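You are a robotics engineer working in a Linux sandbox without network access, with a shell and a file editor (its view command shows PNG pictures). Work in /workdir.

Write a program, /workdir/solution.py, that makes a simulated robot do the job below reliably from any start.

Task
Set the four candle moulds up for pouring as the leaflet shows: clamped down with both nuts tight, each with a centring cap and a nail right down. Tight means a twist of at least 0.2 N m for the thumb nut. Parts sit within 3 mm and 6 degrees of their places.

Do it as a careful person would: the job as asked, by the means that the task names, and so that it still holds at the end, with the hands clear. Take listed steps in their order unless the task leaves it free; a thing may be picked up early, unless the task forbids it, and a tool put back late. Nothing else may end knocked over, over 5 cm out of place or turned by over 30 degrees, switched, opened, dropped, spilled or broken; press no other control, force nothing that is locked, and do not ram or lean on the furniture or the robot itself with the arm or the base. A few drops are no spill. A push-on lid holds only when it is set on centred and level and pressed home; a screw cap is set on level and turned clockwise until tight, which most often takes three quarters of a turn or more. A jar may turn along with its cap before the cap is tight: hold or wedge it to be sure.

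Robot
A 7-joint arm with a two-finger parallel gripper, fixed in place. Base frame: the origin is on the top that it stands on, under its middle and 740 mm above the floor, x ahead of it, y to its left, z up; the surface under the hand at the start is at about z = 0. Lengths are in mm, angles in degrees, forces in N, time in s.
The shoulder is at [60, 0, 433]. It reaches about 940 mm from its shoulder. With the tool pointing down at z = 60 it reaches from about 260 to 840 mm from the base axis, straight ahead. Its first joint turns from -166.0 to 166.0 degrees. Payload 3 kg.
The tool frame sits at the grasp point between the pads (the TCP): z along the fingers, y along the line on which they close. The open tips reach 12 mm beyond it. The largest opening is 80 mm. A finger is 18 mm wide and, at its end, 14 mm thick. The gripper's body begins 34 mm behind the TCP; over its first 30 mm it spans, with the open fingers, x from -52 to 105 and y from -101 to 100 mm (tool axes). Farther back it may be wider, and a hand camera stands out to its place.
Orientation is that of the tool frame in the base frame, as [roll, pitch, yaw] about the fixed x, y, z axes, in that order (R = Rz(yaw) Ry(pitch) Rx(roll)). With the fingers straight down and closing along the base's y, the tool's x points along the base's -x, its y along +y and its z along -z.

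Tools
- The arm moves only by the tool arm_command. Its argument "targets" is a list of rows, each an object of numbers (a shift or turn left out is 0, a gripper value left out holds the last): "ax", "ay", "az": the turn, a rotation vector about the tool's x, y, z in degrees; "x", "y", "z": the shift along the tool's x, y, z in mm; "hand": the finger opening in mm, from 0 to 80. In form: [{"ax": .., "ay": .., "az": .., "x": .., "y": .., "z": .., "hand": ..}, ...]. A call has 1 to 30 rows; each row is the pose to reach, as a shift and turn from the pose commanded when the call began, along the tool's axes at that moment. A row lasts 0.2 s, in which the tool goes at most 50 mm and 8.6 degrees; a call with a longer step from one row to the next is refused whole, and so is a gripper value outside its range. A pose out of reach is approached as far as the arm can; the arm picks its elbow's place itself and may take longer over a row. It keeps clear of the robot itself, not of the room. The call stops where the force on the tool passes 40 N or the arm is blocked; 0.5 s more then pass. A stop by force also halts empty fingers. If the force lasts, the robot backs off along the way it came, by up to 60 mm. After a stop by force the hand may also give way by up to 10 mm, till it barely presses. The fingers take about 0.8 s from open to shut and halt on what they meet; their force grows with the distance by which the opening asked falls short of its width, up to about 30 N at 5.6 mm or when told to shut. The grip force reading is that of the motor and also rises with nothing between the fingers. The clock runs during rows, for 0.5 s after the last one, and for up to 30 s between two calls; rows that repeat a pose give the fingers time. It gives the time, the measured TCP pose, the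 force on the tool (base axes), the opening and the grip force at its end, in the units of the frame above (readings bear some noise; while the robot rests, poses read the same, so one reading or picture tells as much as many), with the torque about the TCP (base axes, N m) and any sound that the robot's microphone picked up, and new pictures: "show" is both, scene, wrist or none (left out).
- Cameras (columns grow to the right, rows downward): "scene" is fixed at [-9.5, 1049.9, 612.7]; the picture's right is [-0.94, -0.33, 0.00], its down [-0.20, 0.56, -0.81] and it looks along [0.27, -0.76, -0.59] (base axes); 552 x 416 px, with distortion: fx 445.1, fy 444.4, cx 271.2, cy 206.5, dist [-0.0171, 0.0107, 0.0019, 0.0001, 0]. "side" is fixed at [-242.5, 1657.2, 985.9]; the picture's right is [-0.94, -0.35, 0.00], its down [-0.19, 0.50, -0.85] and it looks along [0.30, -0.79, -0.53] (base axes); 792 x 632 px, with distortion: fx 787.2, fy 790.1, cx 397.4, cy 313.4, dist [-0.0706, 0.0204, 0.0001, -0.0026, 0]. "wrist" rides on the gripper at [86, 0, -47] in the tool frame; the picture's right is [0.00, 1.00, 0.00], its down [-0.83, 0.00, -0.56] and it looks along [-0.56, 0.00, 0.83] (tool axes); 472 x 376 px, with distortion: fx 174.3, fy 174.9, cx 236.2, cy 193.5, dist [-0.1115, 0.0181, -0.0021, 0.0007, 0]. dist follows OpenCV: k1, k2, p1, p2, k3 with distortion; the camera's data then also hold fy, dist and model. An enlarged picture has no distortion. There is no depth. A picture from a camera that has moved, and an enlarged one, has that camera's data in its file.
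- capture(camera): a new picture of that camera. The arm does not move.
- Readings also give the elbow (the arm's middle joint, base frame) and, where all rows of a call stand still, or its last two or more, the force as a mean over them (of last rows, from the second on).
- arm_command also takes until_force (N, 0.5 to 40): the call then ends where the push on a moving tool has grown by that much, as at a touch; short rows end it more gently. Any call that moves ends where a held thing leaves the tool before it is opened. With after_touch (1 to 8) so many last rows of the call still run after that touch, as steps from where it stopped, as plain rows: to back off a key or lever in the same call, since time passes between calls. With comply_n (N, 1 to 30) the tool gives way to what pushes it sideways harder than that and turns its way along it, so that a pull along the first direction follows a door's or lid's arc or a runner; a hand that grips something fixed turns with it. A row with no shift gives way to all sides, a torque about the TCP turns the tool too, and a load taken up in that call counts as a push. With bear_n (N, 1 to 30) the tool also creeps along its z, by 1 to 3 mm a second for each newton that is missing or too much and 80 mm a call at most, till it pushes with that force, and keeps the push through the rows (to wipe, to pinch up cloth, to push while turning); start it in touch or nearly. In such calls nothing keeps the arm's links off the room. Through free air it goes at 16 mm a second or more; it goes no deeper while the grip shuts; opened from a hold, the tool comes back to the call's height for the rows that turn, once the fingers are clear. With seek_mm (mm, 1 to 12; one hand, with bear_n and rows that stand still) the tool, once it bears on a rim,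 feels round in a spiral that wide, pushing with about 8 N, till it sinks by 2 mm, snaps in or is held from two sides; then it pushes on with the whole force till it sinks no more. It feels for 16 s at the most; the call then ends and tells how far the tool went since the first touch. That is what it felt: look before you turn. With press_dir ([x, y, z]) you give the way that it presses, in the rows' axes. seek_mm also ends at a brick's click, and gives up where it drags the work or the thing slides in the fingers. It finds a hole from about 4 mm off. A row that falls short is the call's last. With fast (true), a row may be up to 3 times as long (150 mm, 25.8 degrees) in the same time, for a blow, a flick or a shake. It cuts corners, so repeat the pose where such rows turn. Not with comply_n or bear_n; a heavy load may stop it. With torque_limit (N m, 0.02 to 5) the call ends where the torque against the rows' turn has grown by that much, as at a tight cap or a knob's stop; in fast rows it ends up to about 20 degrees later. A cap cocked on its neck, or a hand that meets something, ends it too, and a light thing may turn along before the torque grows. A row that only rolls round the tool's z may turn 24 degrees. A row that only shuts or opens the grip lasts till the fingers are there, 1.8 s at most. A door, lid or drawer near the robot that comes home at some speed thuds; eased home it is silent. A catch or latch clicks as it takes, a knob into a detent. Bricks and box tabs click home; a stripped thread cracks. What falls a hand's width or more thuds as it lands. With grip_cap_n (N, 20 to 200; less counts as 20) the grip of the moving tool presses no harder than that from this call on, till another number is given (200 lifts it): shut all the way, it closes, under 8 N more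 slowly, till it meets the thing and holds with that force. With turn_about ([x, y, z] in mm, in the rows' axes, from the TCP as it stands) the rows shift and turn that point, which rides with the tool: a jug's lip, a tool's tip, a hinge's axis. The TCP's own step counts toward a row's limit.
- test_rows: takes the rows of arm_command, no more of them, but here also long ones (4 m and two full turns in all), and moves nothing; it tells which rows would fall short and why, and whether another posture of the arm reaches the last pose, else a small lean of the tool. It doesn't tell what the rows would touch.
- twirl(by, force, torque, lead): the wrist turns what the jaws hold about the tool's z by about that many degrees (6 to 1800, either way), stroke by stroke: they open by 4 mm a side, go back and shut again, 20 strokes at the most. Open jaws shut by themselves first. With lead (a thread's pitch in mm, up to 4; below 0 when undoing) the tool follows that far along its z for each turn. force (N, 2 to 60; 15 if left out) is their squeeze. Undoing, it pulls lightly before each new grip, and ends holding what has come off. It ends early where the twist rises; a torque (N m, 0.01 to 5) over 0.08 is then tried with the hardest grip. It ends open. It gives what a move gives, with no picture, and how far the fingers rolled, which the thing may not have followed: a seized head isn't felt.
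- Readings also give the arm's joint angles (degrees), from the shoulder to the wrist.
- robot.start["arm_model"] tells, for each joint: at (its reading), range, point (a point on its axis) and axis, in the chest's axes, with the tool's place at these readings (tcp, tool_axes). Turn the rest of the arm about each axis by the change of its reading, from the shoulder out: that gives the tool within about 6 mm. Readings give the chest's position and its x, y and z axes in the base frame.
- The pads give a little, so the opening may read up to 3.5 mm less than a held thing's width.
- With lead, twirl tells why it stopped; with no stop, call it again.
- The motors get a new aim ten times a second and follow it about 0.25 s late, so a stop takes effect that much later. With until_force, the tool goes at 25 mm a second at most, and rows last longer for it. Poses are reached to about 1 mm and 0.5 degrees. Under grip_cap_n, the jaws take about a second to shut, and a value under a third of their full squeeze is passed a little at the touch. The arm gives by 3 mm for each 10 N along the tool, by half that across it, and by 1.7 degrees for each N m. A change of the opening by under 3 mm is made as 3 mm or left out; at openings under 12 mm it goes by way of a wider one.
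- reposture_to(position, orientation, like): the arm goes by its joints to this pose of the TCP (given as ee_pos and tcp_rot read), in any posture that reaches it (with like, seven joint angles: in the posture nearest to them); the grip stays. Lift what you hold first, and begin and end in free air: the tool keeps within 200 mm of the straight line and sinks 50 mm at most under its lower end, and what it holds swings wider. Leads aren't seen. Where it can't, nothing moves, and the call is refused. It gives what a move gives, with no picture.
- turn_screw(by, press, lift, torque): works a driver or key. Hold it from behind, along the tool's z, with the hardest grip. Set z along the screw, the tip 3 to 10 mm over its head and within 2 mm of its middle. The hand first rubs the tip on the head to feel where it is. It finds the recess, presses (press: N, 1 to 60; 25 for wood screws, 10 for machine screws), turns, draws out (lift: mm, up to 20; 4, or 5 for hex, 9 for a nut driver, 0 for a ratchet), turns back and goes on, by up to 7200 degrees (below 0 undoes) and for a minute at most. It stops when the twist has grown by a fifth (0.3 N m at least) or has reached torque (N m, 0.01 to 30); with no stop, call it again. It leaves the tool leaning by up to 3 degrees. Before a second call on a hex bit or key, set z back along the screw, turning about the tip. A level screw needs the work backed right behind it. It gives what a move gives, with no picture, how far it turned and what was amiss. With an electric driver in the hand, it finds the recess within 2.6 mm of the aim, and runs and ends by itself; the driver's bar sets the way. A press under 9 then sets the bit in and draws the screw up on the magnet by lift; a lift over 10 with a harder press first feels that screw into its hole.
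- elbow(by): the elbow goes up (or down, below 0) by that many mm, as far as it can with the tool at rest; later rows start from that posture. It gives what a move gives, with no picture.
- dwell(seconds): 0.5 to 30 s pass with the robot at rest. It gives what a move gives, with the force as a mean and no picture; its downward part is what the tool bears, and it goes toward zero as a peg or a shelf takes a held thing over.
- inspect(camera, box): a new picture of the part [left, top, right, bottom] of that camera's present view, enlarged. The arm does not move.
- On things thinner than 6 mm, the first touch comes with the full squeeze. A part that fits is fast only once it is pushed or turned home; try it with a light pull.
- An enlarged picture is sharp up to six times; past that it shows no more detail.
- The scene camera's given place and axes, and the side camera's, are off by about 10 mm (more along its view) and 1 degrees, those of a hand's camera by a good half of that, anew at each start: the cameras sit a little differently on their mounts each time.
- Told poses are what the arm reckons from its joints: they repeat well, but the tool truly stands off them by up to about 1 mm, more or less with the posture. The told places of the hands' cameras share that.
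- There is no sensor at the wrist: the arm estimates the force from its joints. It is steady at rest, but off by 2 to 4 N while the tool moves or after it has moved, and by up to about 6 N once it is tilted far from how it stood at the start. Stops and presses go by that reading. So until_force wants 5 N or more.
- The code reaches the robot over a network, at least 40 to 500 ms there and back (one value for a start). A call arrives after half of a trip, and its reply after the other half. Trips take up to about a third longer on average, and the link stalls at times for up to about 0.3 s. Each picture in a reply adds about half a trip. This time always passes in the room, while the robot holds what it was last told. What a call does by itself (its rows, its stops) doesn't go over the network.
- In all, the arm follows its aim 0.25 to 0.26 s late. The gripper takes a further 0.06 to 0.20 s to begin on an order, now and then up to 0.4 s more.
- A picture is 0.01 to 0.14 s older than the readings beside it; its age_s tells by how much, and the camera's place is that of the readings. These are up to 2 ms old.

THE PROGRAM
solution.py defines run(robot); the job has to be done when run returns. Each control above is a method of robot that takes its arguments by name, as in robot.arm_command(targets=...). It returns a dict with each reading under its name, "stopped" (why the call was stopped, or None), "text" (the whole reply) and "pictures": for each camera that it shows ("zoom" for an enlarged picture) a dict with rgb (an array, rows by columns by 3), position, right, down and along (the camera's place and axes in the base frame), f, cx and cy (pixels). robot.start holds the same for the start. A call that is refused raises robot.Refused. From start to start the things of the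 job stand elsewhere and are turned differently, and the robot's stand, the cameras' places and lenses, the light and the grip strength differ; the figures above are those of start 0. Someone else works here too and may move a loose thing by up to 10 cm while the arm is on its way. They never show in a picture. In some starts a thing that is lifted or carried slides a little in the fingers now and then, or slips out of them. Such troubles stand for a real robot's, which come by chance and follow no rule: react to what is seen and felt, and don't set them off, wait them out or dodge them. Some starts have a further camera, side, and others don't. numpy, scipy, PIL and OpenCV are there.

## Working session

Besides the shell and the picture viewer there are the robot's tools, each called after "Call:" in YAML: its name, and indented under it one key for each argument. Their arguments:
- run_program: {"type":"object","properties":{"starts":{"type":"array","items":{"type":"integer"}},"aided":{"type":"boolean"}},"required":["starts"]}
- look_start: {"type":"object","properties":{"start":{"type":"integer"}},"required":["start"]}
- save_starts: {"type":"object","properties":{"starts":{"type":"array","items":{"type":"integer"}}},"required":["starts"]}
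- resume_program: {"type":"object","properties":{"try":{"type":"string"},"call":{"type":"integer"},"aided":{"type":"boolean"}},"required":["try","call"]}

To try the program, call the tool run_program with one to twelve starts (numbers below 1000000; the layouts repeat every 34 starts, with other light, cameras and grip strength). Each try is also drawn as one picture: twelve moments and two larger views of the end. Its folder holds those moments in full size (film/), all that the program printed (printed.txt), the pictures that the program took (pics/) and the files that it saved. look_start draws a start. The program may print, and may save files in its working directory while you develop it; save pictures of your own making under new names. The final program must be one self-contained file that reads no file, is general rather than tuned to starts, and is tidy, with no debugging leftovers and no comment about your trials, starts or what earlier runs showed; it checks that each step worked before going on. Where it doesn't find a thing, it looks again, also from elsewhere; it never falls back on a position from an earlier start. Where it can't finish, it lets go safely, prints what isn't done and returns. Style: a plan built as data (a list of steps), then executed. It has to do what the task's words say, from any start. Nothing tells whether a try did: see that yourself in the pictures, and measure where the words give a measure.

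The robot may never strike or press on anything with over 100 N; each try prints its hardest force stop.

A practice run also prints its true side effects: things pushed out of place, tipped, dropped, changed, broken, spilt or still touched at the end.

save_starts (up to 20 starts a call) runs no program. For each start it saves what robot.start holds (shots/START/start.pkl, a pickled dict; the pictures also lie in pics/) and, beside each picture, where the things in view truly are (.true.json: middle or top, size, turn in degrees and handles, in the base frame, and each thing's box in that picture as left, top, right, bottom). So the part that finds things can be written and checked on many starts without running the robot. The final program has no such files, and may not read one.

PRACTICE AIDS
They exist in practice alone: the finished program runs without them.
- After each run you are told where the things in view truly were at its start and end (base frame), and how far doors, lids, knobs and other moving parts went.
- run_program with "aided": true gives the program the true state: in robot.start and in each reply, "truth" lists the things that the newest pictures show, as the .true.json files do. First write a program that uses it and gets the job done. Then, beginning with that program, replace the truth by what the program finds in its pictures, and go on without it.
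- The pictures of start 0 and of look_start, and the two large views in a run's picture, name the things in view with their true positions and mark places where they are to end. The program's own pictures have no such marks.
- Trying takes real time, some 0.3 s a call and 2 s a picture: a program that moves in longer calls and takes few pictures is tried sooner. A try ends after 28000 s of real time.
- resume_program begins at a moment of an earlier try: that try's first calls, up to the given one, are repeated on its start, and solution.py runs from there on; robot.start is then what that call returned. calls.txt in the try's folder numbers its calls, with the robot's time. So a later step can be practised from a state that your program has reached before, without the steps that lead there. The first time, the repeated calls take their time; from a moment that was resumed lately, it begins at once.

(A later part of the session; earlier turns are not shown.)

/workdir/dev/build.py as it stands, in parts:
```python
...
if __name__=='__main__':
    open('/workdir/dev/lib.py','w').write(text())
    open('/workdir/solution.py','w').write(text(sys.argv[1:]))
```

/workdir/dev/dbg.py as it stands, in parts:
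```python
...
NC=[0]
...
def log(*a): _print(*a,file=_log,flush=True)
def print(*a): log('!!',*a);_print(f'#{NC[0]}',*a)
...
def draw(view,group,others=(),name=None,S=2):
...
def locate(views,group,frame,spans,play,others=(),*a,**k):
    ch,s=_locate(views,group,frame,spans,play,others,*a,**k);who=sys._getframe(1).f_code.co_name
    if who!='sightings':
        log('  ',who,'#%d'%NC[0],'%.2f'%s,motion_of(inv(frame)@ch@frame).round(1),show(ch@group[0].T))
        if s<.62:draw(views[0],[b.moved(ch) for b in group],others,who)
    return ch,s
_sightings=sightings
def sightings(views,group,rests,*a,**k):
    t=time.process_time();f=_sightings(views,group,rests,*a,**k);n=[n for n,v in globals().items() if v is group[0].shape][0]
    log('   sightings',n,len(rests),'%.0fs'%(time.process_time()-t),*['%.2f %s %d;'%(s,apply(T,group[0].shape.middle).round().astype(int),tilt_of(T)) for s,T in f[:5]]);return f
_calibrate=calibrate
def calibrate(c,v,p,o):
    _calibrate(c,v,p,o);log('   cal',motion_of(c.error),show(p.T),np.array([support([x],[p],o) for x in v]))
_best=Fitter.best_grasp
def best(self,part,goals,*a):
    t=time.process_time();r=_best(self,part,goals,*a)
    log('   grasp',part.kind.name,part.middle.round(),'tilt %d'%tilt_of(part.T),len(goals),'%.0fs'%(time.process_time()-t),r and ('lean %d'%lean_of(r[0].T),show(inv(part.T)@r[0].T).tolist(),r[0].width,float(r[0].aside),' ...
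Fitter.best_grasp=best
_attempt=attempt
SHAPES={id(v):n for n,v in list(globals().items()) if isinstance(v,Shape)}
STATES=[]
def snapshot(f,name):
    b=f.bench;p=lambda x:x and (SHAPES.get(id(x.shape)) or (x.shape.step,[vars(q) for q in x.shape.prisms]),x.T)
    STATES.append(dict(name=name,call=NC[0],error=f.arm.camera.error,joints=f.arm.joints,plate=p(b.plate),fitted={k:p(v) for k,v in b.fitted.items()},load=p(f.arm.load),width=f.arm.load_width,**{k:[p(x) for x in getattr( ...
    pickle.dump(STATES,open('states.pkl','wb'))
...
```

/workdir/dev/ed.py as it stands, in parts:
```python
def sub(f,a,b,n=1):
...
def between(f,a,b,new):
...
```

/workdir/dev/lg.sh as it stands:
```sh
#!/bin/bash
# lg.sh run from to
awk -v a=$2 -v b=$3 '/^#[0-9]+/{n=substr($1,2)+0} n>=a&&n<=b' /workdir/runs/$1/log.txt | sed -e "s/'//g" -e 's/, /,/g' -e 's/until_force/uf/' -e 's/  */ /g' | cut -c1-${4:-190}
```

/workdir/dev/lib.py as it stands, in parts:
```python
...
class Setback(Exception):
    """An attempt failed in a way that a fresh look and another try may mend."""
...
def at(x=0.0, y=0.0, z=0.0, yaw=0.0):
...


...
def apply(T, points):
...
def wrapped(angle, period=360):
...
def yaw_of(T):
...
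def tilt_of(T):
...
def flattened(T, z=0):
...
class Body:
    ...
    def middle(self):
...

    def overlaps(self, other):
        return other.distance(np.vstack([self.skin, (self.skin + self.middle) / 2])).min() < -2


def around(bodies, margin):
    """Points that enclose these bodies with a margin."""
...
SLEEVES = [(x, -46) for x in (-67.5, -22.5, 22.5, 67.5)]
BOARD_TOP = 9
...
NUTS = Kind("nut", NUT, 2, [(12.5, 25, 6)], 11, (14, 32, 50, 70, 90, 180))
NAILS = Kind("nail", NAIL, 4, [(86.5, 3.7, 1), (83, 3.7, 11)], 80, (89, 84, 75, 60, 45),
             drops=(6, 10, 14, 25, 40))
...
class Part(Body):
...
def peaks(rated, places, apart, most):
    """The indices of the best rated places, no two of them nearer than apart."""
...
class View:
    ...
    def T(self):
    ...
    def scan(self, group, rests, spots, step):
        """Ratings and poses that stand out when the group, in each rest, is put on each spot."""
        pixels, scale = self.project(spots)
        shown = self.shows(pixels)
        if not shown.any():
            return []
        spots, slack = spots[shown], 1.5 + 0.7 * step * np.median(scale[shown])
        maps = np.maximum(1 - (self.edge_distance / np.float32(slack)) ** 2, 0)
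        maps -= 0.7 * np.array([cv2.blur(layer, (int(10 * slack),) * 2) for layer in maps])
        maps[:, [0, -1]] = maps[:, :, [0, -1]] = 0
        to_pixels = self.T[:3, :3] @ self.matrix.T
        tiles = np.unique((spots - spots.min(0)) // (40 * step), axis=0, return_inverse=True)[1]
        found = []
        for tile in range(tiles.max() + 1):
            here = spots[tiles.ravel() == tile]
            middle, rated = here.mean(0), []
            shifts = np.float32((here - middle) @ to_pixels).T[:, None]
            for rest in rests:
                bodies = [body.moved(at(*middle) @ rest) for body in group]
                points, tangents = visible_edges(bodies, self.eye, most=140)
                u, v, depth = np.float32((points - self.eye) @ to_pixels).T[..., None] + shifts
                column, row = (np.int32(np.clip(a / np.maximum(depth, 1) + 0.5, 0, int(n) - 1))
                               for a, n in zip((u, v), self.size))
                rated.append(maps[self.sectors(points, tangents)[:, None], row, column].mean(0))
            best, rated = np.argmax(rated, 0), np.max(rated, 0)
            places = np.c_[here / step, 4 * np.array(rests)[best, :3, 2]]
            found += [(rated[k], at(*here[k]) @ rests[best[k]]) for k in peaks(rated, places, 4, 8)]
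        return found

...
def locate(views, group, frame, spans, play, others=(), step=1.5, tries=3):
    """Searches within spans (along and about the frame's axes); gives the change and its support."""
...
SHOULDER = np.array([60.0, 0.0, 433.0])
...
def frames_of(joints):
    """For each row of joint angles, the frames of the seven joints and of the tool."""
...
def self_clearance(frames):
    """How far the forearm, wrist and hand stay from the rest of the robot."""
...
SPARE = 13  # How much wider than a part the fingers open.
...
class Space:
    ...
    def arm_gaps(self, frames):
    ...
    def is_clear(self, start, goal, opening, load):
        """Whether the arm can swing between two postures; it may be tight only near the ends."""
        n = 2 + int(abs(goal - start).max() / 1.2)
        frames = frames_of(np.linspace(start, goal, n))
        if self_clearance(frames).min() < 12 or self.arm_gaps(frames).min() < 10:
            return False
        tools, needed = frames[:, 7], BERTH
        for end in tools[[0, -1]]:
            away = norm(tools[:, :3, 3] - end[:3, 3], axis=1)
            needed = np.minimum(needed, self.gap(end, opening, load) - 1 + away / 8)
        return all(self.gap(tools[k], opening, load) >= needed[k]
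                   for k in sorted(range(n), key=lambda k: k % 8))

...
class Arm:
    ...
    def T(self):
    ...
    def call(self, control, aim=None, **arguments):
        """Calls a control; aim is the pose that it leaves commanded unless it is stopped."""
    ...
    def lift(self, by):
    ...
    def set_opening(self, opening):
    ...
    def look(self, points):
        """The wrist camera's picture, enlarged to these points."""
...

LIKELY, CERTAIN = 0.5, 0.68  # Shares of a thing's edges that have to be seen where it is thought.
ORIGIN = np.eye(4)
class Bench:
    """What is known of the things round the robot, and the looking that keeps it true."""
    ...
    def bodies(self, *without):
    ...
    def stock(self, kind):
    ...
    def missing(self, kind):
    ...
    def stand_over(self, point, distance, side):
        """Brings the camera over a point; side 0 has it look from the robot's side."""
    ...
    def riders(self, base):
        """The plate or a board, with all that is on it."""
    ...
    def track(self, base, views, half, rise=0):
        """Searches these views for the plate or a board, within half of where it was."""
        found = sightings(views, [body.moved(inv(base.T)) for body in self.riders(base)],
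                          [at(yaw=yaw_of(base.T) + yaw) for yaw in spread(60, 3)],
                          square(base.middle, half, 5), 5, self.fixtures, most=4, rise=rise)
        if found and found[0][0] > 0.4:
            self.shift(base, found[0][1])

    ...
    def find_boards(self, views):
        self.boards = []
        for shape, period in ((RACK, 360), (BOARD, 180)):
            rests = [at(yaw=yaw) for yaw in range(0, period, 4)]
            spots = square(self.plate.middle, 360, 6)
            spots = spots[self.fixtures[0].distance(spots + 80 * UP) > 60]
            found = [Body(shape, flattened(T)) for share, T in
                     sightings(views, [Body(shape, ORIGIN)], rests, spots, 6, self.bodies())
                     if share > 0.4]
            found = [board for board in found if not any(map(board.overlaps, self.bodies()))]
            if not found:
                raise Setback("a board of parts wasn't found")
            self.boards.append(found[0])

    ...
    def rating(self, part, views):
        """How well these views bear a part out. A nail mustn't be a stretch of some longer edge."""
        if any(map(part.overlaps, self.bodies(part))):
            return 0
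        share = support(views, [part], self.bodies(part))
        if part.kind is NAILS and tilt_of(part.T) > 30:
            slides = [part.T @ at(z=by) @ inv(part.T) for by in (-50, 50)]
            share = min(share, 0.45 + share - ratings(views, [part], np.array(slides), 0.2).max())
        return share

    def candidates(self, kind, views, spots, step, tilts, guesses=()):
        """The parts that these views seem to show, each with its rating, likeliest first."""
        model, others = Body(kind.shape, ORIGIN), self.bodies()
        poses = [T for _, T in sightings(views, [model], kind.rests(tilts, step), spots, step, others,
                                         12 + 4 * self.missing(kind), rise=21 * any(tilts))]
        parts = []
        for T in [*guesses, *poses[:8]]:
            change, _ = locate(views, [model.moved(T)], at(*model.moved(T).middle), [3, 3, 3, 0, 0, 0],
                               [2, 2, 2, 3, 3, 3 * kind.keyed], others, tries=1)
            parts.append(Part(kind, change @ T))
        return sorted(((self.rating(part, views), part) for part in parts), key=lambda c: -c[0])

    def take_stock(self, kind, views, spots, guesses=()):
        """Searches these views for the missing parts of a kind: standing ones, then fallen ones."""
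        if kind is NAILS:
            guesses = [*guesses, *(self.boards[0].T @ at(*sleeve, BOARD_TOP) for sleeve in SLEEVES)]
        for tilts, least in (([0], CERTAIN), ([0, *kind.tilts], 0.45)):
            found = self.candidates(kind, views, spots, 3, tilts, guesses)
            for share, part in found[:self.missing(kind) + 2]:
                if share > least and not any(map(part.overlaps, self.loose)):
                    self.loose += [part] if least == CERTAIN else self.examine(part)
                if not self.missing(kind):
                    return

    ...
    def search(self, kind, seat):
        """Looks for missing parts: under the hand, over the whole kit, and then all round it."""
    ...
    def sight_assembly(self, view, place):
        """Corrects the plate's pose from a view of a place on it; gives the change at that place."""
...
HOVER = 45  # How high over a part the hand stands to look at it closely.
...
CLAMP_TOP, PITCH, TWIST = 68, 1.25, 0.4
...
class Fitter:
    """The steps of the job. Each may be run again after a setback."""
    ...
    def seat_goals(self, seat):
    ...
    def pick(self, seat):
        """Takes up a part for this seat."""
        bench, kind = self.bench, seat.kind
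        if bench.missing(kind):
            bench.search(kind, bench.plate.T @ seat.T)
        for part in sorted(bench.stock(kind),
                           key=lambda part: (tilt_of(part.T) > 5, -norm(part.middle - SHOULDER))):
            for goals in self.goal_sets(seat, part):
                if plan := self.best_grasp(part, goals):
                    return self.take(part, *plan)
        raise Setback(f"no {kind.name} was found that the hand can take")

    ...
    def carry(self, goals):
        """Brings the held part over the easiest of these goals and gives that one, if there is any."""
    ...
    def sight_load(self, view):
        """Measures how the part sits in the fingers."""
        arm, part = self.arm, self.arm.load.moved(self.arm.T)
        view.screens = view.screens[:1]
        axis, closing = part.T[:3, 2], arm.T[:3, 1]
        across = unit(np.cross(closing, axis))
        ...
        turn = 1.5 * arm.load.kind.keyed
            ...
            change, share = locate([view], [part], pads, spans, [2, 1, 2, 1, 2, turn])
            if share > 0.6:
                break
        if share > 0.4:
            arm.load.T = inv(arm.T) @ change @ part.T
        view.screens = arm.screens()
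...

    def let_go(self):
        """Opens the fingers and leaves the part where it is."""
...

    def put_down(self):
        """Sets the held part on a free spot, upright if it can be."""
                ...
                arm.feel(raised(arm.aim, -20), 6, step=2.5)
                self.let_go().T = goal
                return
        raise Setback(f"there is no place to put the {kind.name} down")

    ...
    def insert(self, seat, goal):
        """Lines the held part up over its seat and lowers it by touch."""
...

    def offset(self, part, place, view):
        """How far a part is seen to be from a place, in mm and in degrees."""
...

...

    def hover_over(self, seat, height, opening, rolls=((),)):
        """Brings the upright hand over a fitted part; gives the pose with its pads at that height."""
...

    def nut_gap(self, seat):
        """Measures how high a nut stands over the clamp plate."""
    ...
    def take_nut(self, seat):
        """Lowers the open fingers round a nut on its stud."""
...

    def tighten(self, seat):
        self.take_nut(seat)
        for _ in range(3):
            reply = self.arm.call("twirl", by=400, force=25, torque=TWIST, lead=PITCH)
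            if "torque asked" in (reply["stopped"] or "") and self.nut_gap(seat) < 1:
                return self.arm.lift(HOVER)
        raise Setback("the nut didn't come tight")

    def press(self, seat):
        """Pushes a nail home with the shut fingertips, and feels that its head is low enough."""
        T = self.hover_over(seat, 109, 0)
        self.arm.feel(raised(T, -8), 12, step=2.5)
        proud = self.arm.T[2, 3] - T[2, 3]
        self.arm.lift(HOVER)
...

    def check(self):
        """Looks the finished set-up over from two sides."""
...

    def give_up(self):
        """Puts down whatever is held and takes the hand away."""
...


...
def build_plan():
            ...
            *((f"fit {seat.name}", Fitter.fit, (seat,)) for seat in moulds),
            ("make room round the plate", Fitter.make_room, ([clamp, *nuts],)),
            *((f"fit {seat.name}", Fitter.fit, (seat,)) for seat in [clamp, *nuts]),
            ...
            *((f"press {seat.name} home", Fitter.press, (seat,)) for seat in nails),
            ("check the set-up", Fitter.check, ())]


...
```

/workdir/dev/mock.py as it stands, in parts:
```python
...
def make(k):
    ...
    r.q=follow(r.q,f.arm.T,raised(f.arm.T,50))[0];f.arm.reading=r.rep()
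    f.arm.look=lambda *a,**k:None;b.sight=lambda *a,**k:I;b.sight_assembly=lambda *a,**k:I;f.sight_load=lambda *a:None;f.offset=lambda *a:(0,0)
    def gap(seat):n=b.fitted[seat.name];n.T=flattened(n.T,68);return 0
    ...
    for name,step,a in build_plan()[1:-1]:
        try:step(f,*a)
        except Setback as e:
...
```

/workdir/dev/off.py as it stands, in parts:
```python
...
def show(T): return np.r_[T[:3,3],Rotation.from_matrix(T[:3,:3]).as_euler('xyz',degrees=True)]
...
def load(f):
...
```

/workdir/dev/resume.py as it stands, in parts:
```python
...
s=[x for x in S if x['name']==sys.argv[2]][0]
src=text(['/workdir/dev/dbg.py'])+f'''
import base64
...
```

```bash
cd /workdir && cat /tmp/m1.txt; dev/lg.sh 014_start1 50 165 170 | grep -v "^#\|sight_load\|sight_ass"; grep "^TT" runs/014_start1/log.txt | sed "s/'//g"| cut -c1-230; dev/lg.sh 014_start1 204 207;  dev/lg.sh 014_start0 78 84
```

```text
0 ca8s26?(5) nu15(4) ca8s26(5) ca15 ca25 | 58 2903 102s
12 caX? ca15s13(6) nu8 nu35(4) ca15(4) ca25(4) | 62 3304 188s
21 ca45s26?(12) nu45(5) ca25(4) ca45s26(12) ca25(5) | 64 3415 153s
14 caX? ca45(5) nu8 ca45(5) ca45(4) | 61 3102 196s
17 ca8s26?(7) nu15(5) ca8 ca15 ca8s26(8) | 55 3294 221s
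11 ca55s26?(11) nu8 ca8 ca55s26(10) | 50 2982 225s
33 ca45?(4) ca25(4) ca45(4) ca35(5) | 55 2545 157s
6 ca25s26?(8) nu45(5) nu7 ca25s26(9) ca8 ca8 | 60 3279 155s
 sightings PLATE 41 1s 0.85 [436 88 42] 0; 0.33 [385 34 43] 0; 0.32 [487 141 43] 0; 0.24 [470 124 43] 0;
 sightings RACK 41 2s 0.77 [672 216 19] 0; 0.34 [640 185 19] 0; 0.33 [664 208 19] 0; 0.21 [733 271 19] 0;
 sightings BOARD 41 3s 0.70 [ 297 -147 4] 0; 0.52 [ 234 -199 4] 0; 0.34 [360 -95 4] 0; 0.20 [ 272 -178 4] 0;
!! fit mould 1: the mould isnt where it was
 sightings MOULD 1 3s 0.88 [356 -91 44] 0; 0.35 [436 148 42] 0; 0.29 [396 104 43] 0; 0.24 [480 107 44] 0; 0.24 [617 178 42] 0;
 candidates #67 0.09 [ 1.6 -1.3 -3.2 1.1 0.6 0. ] [438.4 34.8 6.8 1.2 -0.4 46.6]
 candidates #67 0.89 [ 0.1 0.1 0.2 -0.1 -0.3 0. ] [356. -90.5 9.8 -0.2 -0.3 4.1]
 candidates #67 0.36 [-0.9 1.1 -0.6 2.5 1.8 0. ] [433.8 150.3 7.8 2.5 1.7 2.1]
 candidates #67 0.30 [-1.3 -0.6 -3.1 1.1 0.8 0. ] [394.5 104.4 6.3 1.2 0.7 4.1]
 candidates #67 0.25 [-0.1 0.3 -0.4 -0. 1.7 0. ] [478.5 107.2 9.3 -0. 1.7 -0. ]
 candidates #67 0.25 [-0.1 0. -0.4 -2.1 -1. 0. ] [618. 176.7 8. -2.1 -1. 2.1]
 candidates #67 0.27 [-1.1 -2.2 -1.8 -1.5 -1.3 0. ] [362.7 -77.5 7.1 -1.6 -1.2 4.1]
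 candidates #67 0.27 [ 0. -1.9 -5.8 0.7 0.6 0. ] [396.1 107.1 14.3 0.6 0.7 -4.1]
 candidates #67 0.25 [ 0.5 0.8 -1.4 0.4 -2.9 0. ] [449.9 25.1 8.4 0.4 -2.9 -0. ]
 grasp mould [ 353. -216. 44.] tilt 0 24 2s (lean 0,[0.0,0.0,65.5,-180.0,0.0,-150.0],44.5,0.0,0.5)
 sight #70 0.86 [ 0.3 0.2 -0.5 0.2 0. 0. ] [ 353.7 -216.2 9.2 0.1 -0. 0. ]
 offset #82 0.87 [-0.8 0. -0.3 -0. 0.1 0. ] [436.7 36. 9.7 0.1 0.1 61.7]
== fit mould 2 #82
 grasp mould [356. -91. 44.] tilt 0 24 5s (lean 0,[0.0,0.0,65.5,180.0,0.0,-90.0],44.5,0.0,1.7)
 sight #86 0.83 [ 0.4 0.4 -0.4 0. 0.2 0. ] [356.2 -90.7 9.1 0.1 0.1 2.1]
 offset #98 0.77 [-0.3 0.1 -0.4 -0. 0.1 0. ] [383.1 86.8 9.6 0. 0.1 46.5]
== fit mould 3 #98
 grasp mould [356. -90. 44.] tilt 0 24 3s (lean 0,[0.0,0.0,65.5,-180.0,0.0,-75.0],44.5,0.0,0.7)
 sight #102 0.04 [-6.2 7.5 -0.2 0.6 -0.2 0. ] [349.9 -82.7 9.6 0.4 -0.5 4.1]
 sightings PLATE 41 2s 0.79 [436 88 43] 0; 0.27 [403 76 43] 0; 0.26 [423 120 43] 0; 0.20 [486 143 43] 0;
 sightings RACK 41 2s 0.78 [672 216 20] 0; 0.34 [640 185 20] 0; 0.33 [664 208 20] 0; 0.21 [733 274 19] 0;
 sightings BOARD 41 3s 0.67 [ 297 -147 4] 0; 0.53 [ 234 -199 5] 0; 0.27 [ 249 -198 4] 0; 0.22 [ 309 -182 4] 0;
!! fit mould 3: the mould isnt where it was
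 sightings MOULD 1 3s 0.83 [383 86 44] 0; 0.76 [437 36 44] 0; 0.33 [436 148 42] 0; 0.27 [658 220 44] 0; 0.24 [619 179 43] 0;
 candidates #127 0.07 [ 0.7 0.9 -5.8 -2.1 -0.2 0. ] [488.7 88.8 4.2 -1.6 1.4 46.5]
 candidates #127 0.83 [ 0. -0.2 -0.1 -0.4 -0.1 0. ] [383. 86.1 9.6 -0.4 -0.1 2. ]
 candidates #127 0.76 [-0. -0. -0. -0. 0.1 0. ] [436.5 35.8 9.6 -0. 0.1 2. ]
 candidates #127 0.38 [-1.3 0.2 -3.3 1.6 2.5 0. ] [433.3 149. 4.7 1.5 2.6 -2. ]
 candidates #127 0.24 [-4.8 -1.8 2.9 -2.1 0.9 0. ] [652.4 216.5 12.5 -2.1 0.8 -2.1]
 candidates #127 0.26 [-0.6 -0.5 -1.2 -1.7 -0.2 0. ] [618.1 177.4 8. -1.7 -0.3 -2. ]
 candidates #127 0.28 [ 1.9 -1.7 -4.1 -0.7 -0.3 0. ] [481.3 106. 6.2 -0.7 -0.3 0. ]
 candidates #127 0.21 [-0.1 -0.3 -1.1 0. -0.3 0. ] [389.2 102.7 73.1 0. -0.3 2. ]
 candidates #127 0.20 [ 0.2 -0.8 0.4 -1.4 -0.7 0. ] [488.6 66.4 9.1 -1.4 -0.6 4.1]
 grasp mould [383. 86. 44.] tilt 0 24 4s (lean 0,[0.0,-0.0,66.0,180.0,0.0,0.0],44.5,0.0,1.0)
 sight #130 0.78 [-0.1 0.6 0.1 0.3 0.1 0. ] [382.8 86.8 9.7 -0.1 0. 2. ]
 offset #142 0.82 [ 0.4 0.4 -0.3 -0.1 0.1 0. ] [488.1 90.1 9.7 -0.1 0.1 1.5]
== fit mould 4 #142
 grasp mould [ 293. -143. 44.] tilt 0 24 4s (lean 0,[-0.0,0.0,65.5,180.0,0.0,0.0],44.5,0.0,1.1)
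 sight #147 0.86 [ 0.3 0. -0.7 -0.1 0.1 0. ] [ 293. -143.4 9. -0.1 0.2 -4.1]
 offset #164 0.85 [ 0.2 -0.2 -0.4 -0. -0.1 0. ] [434.6 139.9 9.6 0. 0.1 166.5]
== make room round the plate #164
 grasp cap [295. -18. 21.] tilt 0 48 4s (lean 0,[-0.0,-0.0,24.5,-180.0,0.0,165.0],14.5,0.0,1.6)
== fit clamp plate #164
 grasp clamp plate [715. 171. 24.] tilt 0 2 1s (lean 0,[0.0,0.0,22.0,-180.0,0.0,-90.0],18,0.0,0.7)
TT nut 1 [(cooling, 43.0, -133.0), (thumb n, 77.0, 166.0), (thumb n, 77.0, 66.0)]
TT rolled 47 stopped in row 13: [-0.18 -0.21 -0.18] [0.18 0.19 0.19 0.   0.02 0.04] [-0.02  0.   -0.02] [(cooling, 43.0, -133.0), (thumb n, 76.0, 116.0), (thumb n, 77.0, 66.0)]
TT nut 2 [(cooling, 43.0, -133.0), (thumb n, 76.0, 116.0), (thumb n, 77.0, 66.0)]
TT rolled 81  [0.01 0.   0.01] [0.13 0.14 0.14] [0.16 0.15 0.14] [(cooling, 43.0, -133.0), (thumb n, 76.0, 116.0), (thumb n, 76.0, -15.0)]
TT rolled 81  [0.05 0.05 0.  ] [0.03 0.05 0.02] [0.08 0.1  0.09] [(cooling, 43.0, -133.0), (thumb n, 76.0, 116.0), (thumb n, 76.0, -97.0)]
TT rolled 81  [0.04 0.05 0.06] [0.07 0.05 0.03] [0.05 0.05 0.05] [(cooling, 43.0, -133.0), (thumb n, 76.0, 116.0), (thumb n, 76.0, -178.0)]
TT rolled 54 stopped in row 17: [-0.02 -0.04 -0.04] [-0.11 -0.11 -0.12  0.14  0.07  0.15] [0.06 0.06 0.07] [(cooling, 43.0, -133.0), (thumb n, 76.0, 116.0), (thumb n, 76.0, 145.0)]
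TT nut 1 [(cooling, 43.0, -133.0), (thumb n, 76.0, 116.0), (thumb n, 76.0, 145.0)]
TT rolled 77 stopped in row 24: [0.12 0.15 0.14] [-0.01  0.09  0.07 -0.1   0.05 -0.01] [-0.03 -0.03 -0.04] [(cooling, 43.0, -134.0), (thumb n, 76.0, 32.0), (thumb n, 76.0, 145.0)]
TT nut 2 [(cooling, 43.0, -134.0), (thumb n, 76.0, 32.0), (thumb n, 76.0, 145.0)]
TT rolled 16 stopped in row 4:  [-0.3  -0.35 -0.15] [ 0.03  0.15 -0.02  0.25  0.09  0.15] [-0.11 -0.11 -0.1 ] [(cooling, 43.0, -134.0), (thumb n, 76.0, 32.0), (thumb n, 76.0, 145.0)]
#204 arm_c {uf: 9,to: [1,-1,116,0,0,0]} t 472.7 [529.0,241.8,73.7] F [0.7,-0.1,-0.1] w 37.8 0.0 stopped in row 16: touch 
#205 arm_c {to: [0,0,-67,0,0,0]} t 474.4 [527.7,241.1,139.9] F [-1.1,-0.4,-1.0] w 37.8 0.1 
#206 arm_c {to: [0,0,0,0,0,0,80]} t 476.3 [527.7,241.3,139.6] F [-1.0,-0.3,-0.9] w 79.9 0.0 
#207 repos {dq: 3} t 480.7 [408.7,98.3,327.8] F [-0.3,-1.0,-0.1] w 79.9 0.1 [89,-72,-71,154,-66,82,-194] 
#78 repos {dq: 2} t 141.4 [296.7,179.0,140.5] F [1.1,2.7,0.1] w 54.7 0.0 [69,11,-17,167,58,4,-36] 
#79 arm_c {to: [0,0,0,0,0,0,58]} t 142.3 [296.7,179.2,140.3] F [1.0,2.7,0.2] w 57.6 0.0 
 sight #80 0.88 [-0.3 -0.2 0.1 -0. 0.1 0. ] [296.7 179.3 9.2 0.2 -0. -0. ]
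#81 arm_c {uf: 9,to: [1,0,65,0,0,0]} t 145.8 [296.7,179.2,74.6] F [1.2,1.9,1.2] w 57.6 0.0 
#82 arm_c {to: [0,0,0,0,0,0,0]} t 147.7 [296.6,179.2,74.4] F [0.7,1.3,2.0] w 44.5 29.7 
#83 arm_c {to: [0,0,-119,0,0,0]} t 150.8 [296.2,178.9,193.9] F [0.7,1.0,-2.4] w 44.5 29.9 
!! fit mould 3: the arm has no clear way there
!! fit mould 3: the arm has no clear way there
!! fit mould 3: the arm has no clear way there
!! fit mould 3: the arm has no clear way there
!! fit mould 3: the arm has no clear way there
!! fit mould 3: the arm has no clear way there
!! fit mould 3: the arm has no clear way there
!! fit mould 3: the arm has no clear way there
== let go #83
#84 arm_c {uf: 6,to: [1,-1,194,0,0,0]} t 164.4 [296.0,179.4,74.1] F [-0.8,0.4,5.7] w 44.5 29.9 stopped in row 20: touch 
```

```bash
cd /workdir && dev/lg.sh 014_start1 199 203; dev/lg.sh 014_start1 219 224; cat > /tmp/a.py <<'EOF'
import sys;sys.path.insert(0,'dev')
from off import *
import re
L=[l for l in open('runs/014_start1/log.txt') if l.startswith('#201 ') or l.startswith('#200 ')]
for l in L:
    if 'repos' in l:
        q=eval(re.findall(r'\[[-\d, ]+\]',l)[-1]);T=frames_of(q)[0,7];T[:3,3]=[529,241.8,73.7];print(show(T))
        print(apply(inv(T),[[592,203,109],[624,235,109],[656,266,109],[497,155,86]]))
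EOF
python3 /tmp/a.py
```

```text
#199 arm_c {to: [-1,0,-4,0,0,0]} t 458.5 [375.1,22.1,140.9] F [-1.6,0.4,-1.2] w 34.8 0.0 
#200 repos {dq: 3} t 462.3 [454.6,138.6,145.4] F [-0.9,0.3,-1.0] w 34.8 0.1 [32,18,-10,147,15,21,-82] 
#201 repos {dq: 1} t 465.9 [527.4,241.9,140.4] F [-0.6,-0.7,-0.7] w 34.8 0.0 [0,31,24,129,-29,25,-184] 
#202 arm_c {to: [0,0,0,0,0,0,38]} t 467.5 [527.3,241.9,140.5] F [-0.5,-0.7,-0.7] w 37.8 0.0 
 sight #203 0.68 [-0.2 0.7 0. 0.1 0.1 0. ] [527.5 242.1 8.8 0. 0.2 -8. ]
#220 repos {dq: 1} t 507.5 [527.4,242.1,140.5] F [1.4,0.4,0.5] w 79.9 0.0 [8,29,17,130,-21,23,-160] 
#221 arm_c {to: [0,0,0,0,0,0,38]} t 509.3 [527.3,241.8,140.5] F [1.4,0.5,0.4] w 37.8 0.0 
 sight #222 0.86 [ 0.1 0.3 0. -0.2 -0.2 0. ] [527.4 242.2 8.8 -0.1 -0. -7.9]
#223 arm_c {uf: 9,to: [0,0,116,0,0,0]} t 516.0 [527.5,241.8,24.5] F [-0.6,-0.8,-0.3] w 37.8 0.2 
#224 arm_c {to: [0,0,0,0,0,0,0]} t 517.7 [527.6,241.8,24.7] F [-0.4,-0.9,-0.1] w 25.1 39.1 
[529.   241.8   73.7  174.45   0.16 -89.94]
[[  38.76  -59.25  -41.33]
 [   6.79  -91.13  -44.33]
 [ -24.17 -123.02  -47.35]
 [  86.73   33.15   -9.38]]
[ 529.    241.8    73.7  -179.79   -0.18   51.55]
[[  8.9   73.34 -35.54]
 [ 53.86  78.5  -35.42]
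 [ 98.03  84.29 -35.3 ]
 [-87.84  28.87 -12.68]]
```

```bash
cd /workdir && dev/lg.sh 014_start1 0 50 150 | grep -A14 "sightings NAIL" | grep -v repos | head -42; python3 - <<'EOF'
import pickle
for r in('014_start1','014_start0'):
  S=pickle.load(open(f'runs/{r}/states.pkl','rb'))
  print([(n,T[:3,3].round().tolist()) for n,T in S[1]['loose'] if n=='NAIL'])
EOF
```

```text
 sightings NAIL 1 5s 0.81 [624 234 59] 0; 0.78 [592 203 59] 0; 0.77 [688 296 59] 0; 0.77 [656 265 59] 0; 0.47 [440 -21 50] 0;
 candidates #41 0.83 [ 0.2 -0.2 -0.8 -1. -0.4 0. ] [ 688.9 295.3 8.2 1. -0.4 -135.7]
 candidates #41 0.81 [ 0.3 -0.2 -0.7 -0.9 -0.6 0. ] [ 656.9 264. 8.3 1.1 -0.2 -135.7]
 candidates #41 0.81 [-0.1 0.5 -0.5 -0.2 -0.1 0. ] [ 623.9 233.9 8.5 0.2 -0. -135.7]
 candidates #41 0.76 [ 0.1 0.3 -0.4 -0.5 -0.3 0. ] [ 592. 202. 8.7 0.6 -0.1 -135.7]
 candidates #41 0.81 [-0. 0.2 -0.6 0.4 -0. 0. ] [623.7 234.9 8.5 0.4 -0. 1.7]
 candidates #41 0.76 [ 0.1 -0.3 -0.3 -0.6 -0.3 0. ] [592. 202. 8.7 -0.6 -0.3 3.4]
 candidates #41 0.83 [ 0.2 -0.3 -0.6 -1. -0.4 0. ] [688.9 295.3 8.2 -0.9 -0.4 -1.7]
 candidates #41 0.81 [ 0.4 -0.6 -0.3 -0.9 -0.6 0. ] [656.9 264. 8.3 -0.9 -0.6 -3.4]
 candidates #41 0.79 [ 2.1 1.7 -3.7 -0.2 3.2 0. ] [439.6 -19.5 -3.7 -0. 3.2 3.4]
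 candidates #41 0.47 [ 0.4 0.1 0.5 0. -0.6 0. ] [ 344.9 -193.7 10.1 0. -0.6 -3.4]
 candidates #41 0.43 [ 3.4 0.2 -3.7 0. -0.5 0. ] [ 293.6 -119.2 5.2 0. -0.5 -1.7]
 candidates #41 0.65 [ 1.3 1.2 -1.3 0.1 3.1 0. ] [427.5 -32.4 -1.2 0.3 3.1 3.4]
 sightings NUT 1 5s 0.88 [528 242 17] 0; 0.84 [633 351 17] 0; 0.32 [860 348 8] 0; 0.30 [757 175 18] 0; 0.30 [ 287 -140 17] 0;
 candidates #41 0.89 [-0. 0. -0.1 -0. 0. 0. ] [527.8 241.7 8.8 -0.1 0. -8. ]
[('NAIL', [689.0, 295.0, 8.0]), ('NAIL', [689.0, 295.0, 8.0]), ('NAIL', [624.0, 234.0, 8.0]), ('NAIL', [657.0, 264.0, 8.0])]
[('NAIL', [275.0, 688.0, 9.0]), ('NAIL', [275.0, 688.0, 9.0]), ('NAIL', [274.0, 554.0, 9.0]), ('NAIL', [274.0, 598.0, 9.0])]
```

```bash
cd /workdir && cat > /tmp/e.py <<'EOF'
import sys;sys.path.insert(0,'/workdir/dev')
from ed import *
sub('src/s1_geometry.py','''    def overlaps(self, other):
''','''    def overlaps(self, other):
        if self.shape is other.shape and norm(self.middle - other.middle) < self.shape.radius / 2:
            return True
''')
f='src/s3_vision.py'
sub(f,"        if not shown.any():\n","        if not (shown.any() and rests):\n")
f='src/s5_planning.py'
sub(f,'''        if self_clearance(frames).min() < 12 or self.arm_gaps(frames).min() < 10:
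            return False
''','''        for gaps in (self_clearance(frames), self.arm_gaps(frames)):
            if gaps.min() < min(11, gaps[0] - 2):
                return False
''')
f='src/s7_bench.py'
sub(f,"LIKELY, CERTAIN = 0.5, 0.68  # Shares of a thing's edges that have to be seen where it is thought.","# Shares of a thing's edges that have to be seen where it is thought to be.\nPOSSIBLE, LIKELY, SURE, CERTAIN = 0.42, 0.5, 0.6, 0.68")
sub(f,"if part.kind is NAILS and tilt_of(part.T) > 30:","if part.kind is NAILS:")
sub(f,"        return sorted(((self.rating(part, views), part) for part in parts), key=lambda c: -c[0])\n",'''        shares = [self.rating(part, views) for part in parts]
        middles = np.array([part.middle for part in parts])
        return [(shares[k], parts[k]) for k in peaks(shares, middles, 0.7 * kind.shape.radius, 6)]
''')
sub(f,'''        if kind is NAILS:
            guesses = [*guesses, *(self.boards[0].T @ at(*sleeve, BOARD_TOP) for sleeve in SLEEVES)]
        for tilts, least in (([0], CERTAIN), ([0, *kind.tilts], 0.45)):''','''        standing = [0]
        if kind is NAILS:
            standing = []
            guesses = [*guesses, *(self.boards[0].T @ at(*sleeve, BOARD_TOP) for sleeve in SLEEVES)]
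        for tilts, least in ((standing, SURE), ([0, *kind.tilts], POSSIBLE)):''')
sub(f,"[part] if least == CERTAIN else","[part] if tilts is standing else")
sub(f,"found[0][0] > 0.4:","found[0][0] > POSSIBLE:")
sub(f,"if share > 0.4]","if share > POSSIBLE]")
f='src/s8_job.py'
sub(f,'''        if bench.missing(kind):
            bench.search(kind, bench.plate.T @ seat.T)
        for part in sorted(bench.stock(kind),
                           key=lambda part: (tilt_of(part.T) > 5, -norm(part.middle - SHOULDER))):''','''        in_the_way = bench.riders(bench.plate)
        for part in sorted(bench.stock(kind), key=lambda part: (
                part not in in_the_way, tilt_of(part.T) > 5, -norm(part.middle - SHOULDER))):''')
between(f,"    def offset(","    def hover_over",'''    def is_seated(self, part, seat):
        miss = inv(self.bench.plate.T @ seat.T) @ part.T
        x, y, z = apply(miss, part.shape.middle) - part.shape.middle
        turn = abs(wrapped(yaw_of(miss), 180)) * part.kind.keyed
        leeway = {NAILS.name: 16, NUTS.name: 4}.get(part.kind.name, 2)  # Later steps lower these.
        return np.hypot(x, y) < 2.5 and abs(z) < leeway and max(tilt_of(miss), turn) < 5

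    def fit(self, seat):
        """Puts a part on its seat, after setting it down for a better grip if need be."""
        arm, bench, kind = self.arm, self.bench, seat.kind
        for _ in range(5):
            if not arm.load:
                if bench.missing(kind):
                    bench.search(kind, bench.plate.T @ seat.T)
                for part in bench.stock(kind):
                    if self.is_seated(part, seat):
                        bench.loose.remove(part)
                        bench.fitted[seat.name] = Part(kind, bench.plate.T @ seat.T)
                        return
                self.pick(seat)
            goal = self.carry(self.seat_goals(seat))
            if goal is None:
                self.put_down()
            else:
                self.let_go(flattened(self.insert(seat, goal), seat.T[2, 3]))
        raise Setback(f"the {kind.name} won't sit in its place")

''')
between(f,"    def let_go(","    def put_down",'''    def let_go(self, place):
        """Opens the fingers, and looks how the part has come to rest at this place."""
        arm, bench = self.arm, self.bench
        part, arm.load = Part(arm.load.kind, place), None
        arm.set_opening(arm.load_width + SPARE - 3)
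        arm.lift(HOVER)
        change, share = locate([arm.look(around([part], 12))], [part], at(*part.middle),
                               [3, 3, 6, 0, 0, 0], [2, 2, 3, 2, 2, 3], bench.bodies())
        if share < LIKELY:
            raise Setback(f"the {part.kind.name} isn't seen where it was let go")
        part.T = change @ part.T
        bench.loose.append(part)

''')
sub(f,"self.let_go().T = goal","self.let_go(goal)")
sub(f,"            self.let_go()\n","            self.let_go(self.arm.T @ self.arm.load.T)\n")
between(f,"    def tighten(","    def press(",'''    def tighten(self, seat):
        """Turns a nut till the twist is felt, or till the hardest grip slips round it."""
        self.take_nut(seat)
        for _ in range(3):
            reply = self.arm.call("twirl", by=300, force=30, torque=TWIST, lead=PITCH)
            gap = self.nut_gap(seat)
            if "torque asked" in (reply["stopped"] or "") and gap < 1:
                break
        self.arm.lift(HOVER)
        if gap > 1:
            raise Setback("the nut didn't come down on the clamp plate")

''')
between(f,"    def check(","    def give_up",'''    def check(self, seats):
        """Looks at these seats from two sides, and fills again any that has lost its part."""
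        bench, views = self.bench, []
        for seat in seats:
            if seat.name not in bench.fitted:
                self.fit(seat)
        for side in (-70, 70):
            bench.stand_over(bench.plate.middle, 260, side)
            views.append(self.arm.look(around(bench.assembly, 10)))
        bench.sight_assembly(views[-1], bench.plate.T)
        for seat in seats:
            part = bench.fitted[seat.name]
            if ratings(views, [part], ORIGIN[None], 1, bench.bodies(part))[0] < LIKELY:
                del bench.fitted[seat.name]
                raise Setback(f"{seat.name} isn't seen in its place")

''')
sub(f,'''            ("make room round''','''            ("check the moulds", Fitter.check, (moulds,)),
            ("make room round''')
sub(f,'Fitter.check, ())]','Fitter.check, (caps + nails,))]')
sub(f,"if share > 0.6:","if share > SURE:");sub(f,"if share > 0.4:","if share > POSSIBLE:")
f='dev/dbg.py'
sub(f,"if who!='sightings':","if who not in('sightings','candidates'):")
between(f,"_sightings=sightings","_calibrate=",'''_sightings=sightings
def sightings(views,group,rests,*a,**k):
    t=time.process_time();f=_sightings(views,group,rests,*a,**k);n=[n for n,v in globals().items() if v is group[0].shape][0]
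    if n in('PLATE','RACK','BOARD','LEAFLET'):log('   sightings',n,'%.0fs'%(time.process_time()-t),*['%.2f %s %d;'%(s,T[:2,3].round().astype(int),yaw_of(T)) for s,T in f[:3]])
    return f
_cand=Bench.candidates
def cand(self,kind,views,spots,step,tilts,*a):
    t=time.process_time();f=_cand(self,kind,views,spots,step,tilts,*a)
    log('   cand',kind.name,'#%d'%NC[0],len(views),len(tilts),'%.0fs'%(time.process_time()-t),*['%.2f %s %d;'%(s,p.middle.round().astype(int),tilt_of(p.T)) for s,p in f[:5]])
    if len(views)==3 and f:cv2.imwrite(f'd{NC[0]:04d}_exam.jpg',np.hstack([cv2.resize(draw(v,[f[0][1]],self.bodies()),(520,420)) for v in views]),[1,70])
    return f
Bench.candidates=cand
_ratings=ratings
def ratings(*a,**k):
    r=_ratings(*a,**k)
    if sys._getframe(1).f_code.co_name=='check':log('   check',a[1][0].kind.name,r)
    return r
''')
f='dev/mock.py'
sub(f,";f.offset=lambda *a:(0,0)",";f.check=lambda *a:0;lib.locate=lambda *a,**k:(I,1)")
sub(f,"        try:step(f,*a)","        if step is Fitter.check:continue\n        try:step(f,*a)")
EOF
python3 /tmp/e.py; python3 dev/build.py dev/dbg.py; python3 -m pyflakes dev/lib.py; export OMP_NUM_THREADS=1 OPENBLAS_NUM_THREADS=1; python3 dev/mock.py 1
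```

```text
1 ca0? ca45(4) | 53 2528 68s
python3.13: No module named pyflakes
```

Call:
run_program:
  starts: [0,1]

```text
start 0: the program ran to its end; ended at 1047 s after 412 calls; force stops 0; side effects: none; picture: runs/015_start0/film.png
truly, at the start (base frame, mm): cooling plate middle [257.0, 368.0, 43.0], turned -98.0 degrees; single mould middle [297.0, 179.0, 43.0], turned -91.0 degrees; centring cap middle [202.0, 182.0, 21.0], turned -91.0 degrees; long nail middle [274.0, 688.0, 59.0], turned -90.0 degrees; single mould middle [311.0, 97.0, 43.0], turned -7.0 degrees; centring cap middle [200.0, 100.0, 21.0], turned -91.0 degrees; long nail middle [274.0, 643.0, 59.0], turned -90.0 degrees; single mould middle [392.0, 177.0, 43.0], turned -91.0 degrees; centring cap middle [198.0, 18.0, 21.0], turned -91.0 degrees; long nail middle [274.0, 598.0, 59.0], turned -90.0 degrees; single mould middle [390.0, 95.0, 43.0], turned -91.0 degrees; centring cap middle [293.0, 15.0, 21.0], turned -91.0 degrees; long nail middle [274.0, 553.0, 59.0], turned -90.0 degrees; clamp plate middle [382.0, 620.0, 25.0], turned -90.0 degrees; thumb nut middle [201.0, 686.0, 17.0], turned -119.0 degrees; thumb nut middle [212.0, 575.0, 17.0], turned -90.0 degrees
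truly, at the end (base frame, mm): cooling plate middle [257.0, 368.0, 43.0], turned -98.0 degrees; single mould middle [299.0, 399.0, 44.0], turned -172.0 degrees; centring cap middle [215.0, 336.0, 82.0], turned 79.0 degrees; long nail middle [289.0, 326.0, 64.0], turned -137.0 degrees; single mould middle [226.0, 410.0, 44.0], turned 12.0 degrees; centring cap middle [299.0, 399.0, 83.0], turned 81.0 degrees; long nail middle [215.0, 336.0, 64.0], turned -157.0 degrees; single mould middle [288.0, 326.0, 44.0], turned -59.0 degrees; centring cap middle [225.0, 410.0, 83.0], turned -100.0 degrees; long nail middle [299.0, 399.0, 64.0], turned -95.0 degrees; single mould middle [216.0, 336.0, 44.0], turned -10.0 degrees; centring cap middle [289.0, 326.0, 83.0], turned 82.0 degrees; long nail middle [225.0, 409.0, 64.0], turned -77.0 degrees; clamp plate middle [257.0, 368.0, 78.0], turned -98.0 degrees; thumb nut middle [245.0, 279.0, 76.0], turned 142.0 degrees; thumb nut middle [269.0, 457.0, 76.0], turned 2.0 degrees
#412 The moulds are ready for pouring.

start 1: the program ran to its end; ended at 1261 s after 397 calls; force stops 0; side effects: none; picture: runs/015_start1/film.png
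truly, at the start (base frame, mm): cooling plate middle [436.0, 89.0, 43.0], turned -133.0 degrees; single mould middle [356.0, -90.0, 43.0], turned -140.0 degrees; centring cap middle [296.0, -17.0, 21.0], turned -140.0 degrees; long nail middle [688.0, 298.0, 59.0], turned -136.0 degrees; single mould middle [293.0, -143.0, 43.0], turned -140.0 degrees; centring cap middle [232.0, -70.0, 21.0], turned -140.0 degrees; long nail middle [656.0, 266.0, 59.0], turned -136.0 degrees; single mould middle [417.0, -163.0, 43.0], turned -140.0 degrees; centring cap middle [169.0, -122.0, 21.0], turned -140.0 degrees; long nail middle [624.0, 235.0, 59.0], turned -136.0 degrees; single mould middle [354.0, -216.0, 43.0], turned -140.0 degrees; centring cap middle [230.0, -195.0, 21.0], turned -140.0 degrees; long nail middle [592.0, 203.0, 59.0], turned -136.0 degrees; clamp plate middle [715.0, 173.0, 25.0], turned -136.0 degrees; thumb nut middle [633.0, 353.0, 17.0], turned 2.0 degrees; thumb nut middle [528.0, 243.0, 17.0], turned -143.0 degrees
truly, at the end (base frame, mm): cooling plate middle [430.0, 89.0, 43.0], turned -135.0 degrees; single mould middle [483.0, 89.0, 44.0], turned -108.0 degrees; centring cap middle [378.0, 89.0, 82.0], turned -133.0 degrees; long nail middle [430.0, 37.0, 64.0], turned 178.0 degrees; single mould middle [430.0, 142.0, 44.0], turned -41.0 degrees; centring cap middle [482.0, 89.0, 83.0], turned 43.0 degrees; long nail middle [378.0, 89.0, 64.0], turned -112.0 degrees; single mould middle [431.0, 36.0, 44.0], turned -115.0 degrees; centring cap middle [430.0, 142.0, 83.0], turned -134.0 degrees; long nail middle [482.0, 89.0, 64.0], turned -110.0 degrees; single mould middle [378.0, 88.0, 44.0], turned -45.0 degrees; centring cap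 middle [431.0, 37.0, 83.0], turned 42.0 degrees; long nail middle [429.0, 142.0, 64.0], turned -124.0 degrees; clamp plate middle [430.0, 88.0, 78.0], turned -135.0 degrees; thumb nut middle [367.0, 25.0, 76.0], turned -144.0 degrees; thumb nut middle [494.0, 153.0, 76.0], turned -100.0 degrees
#186 run nut 1 down: the nut isn't seen on its stud
#397 The moulds are ready for pouring.
```

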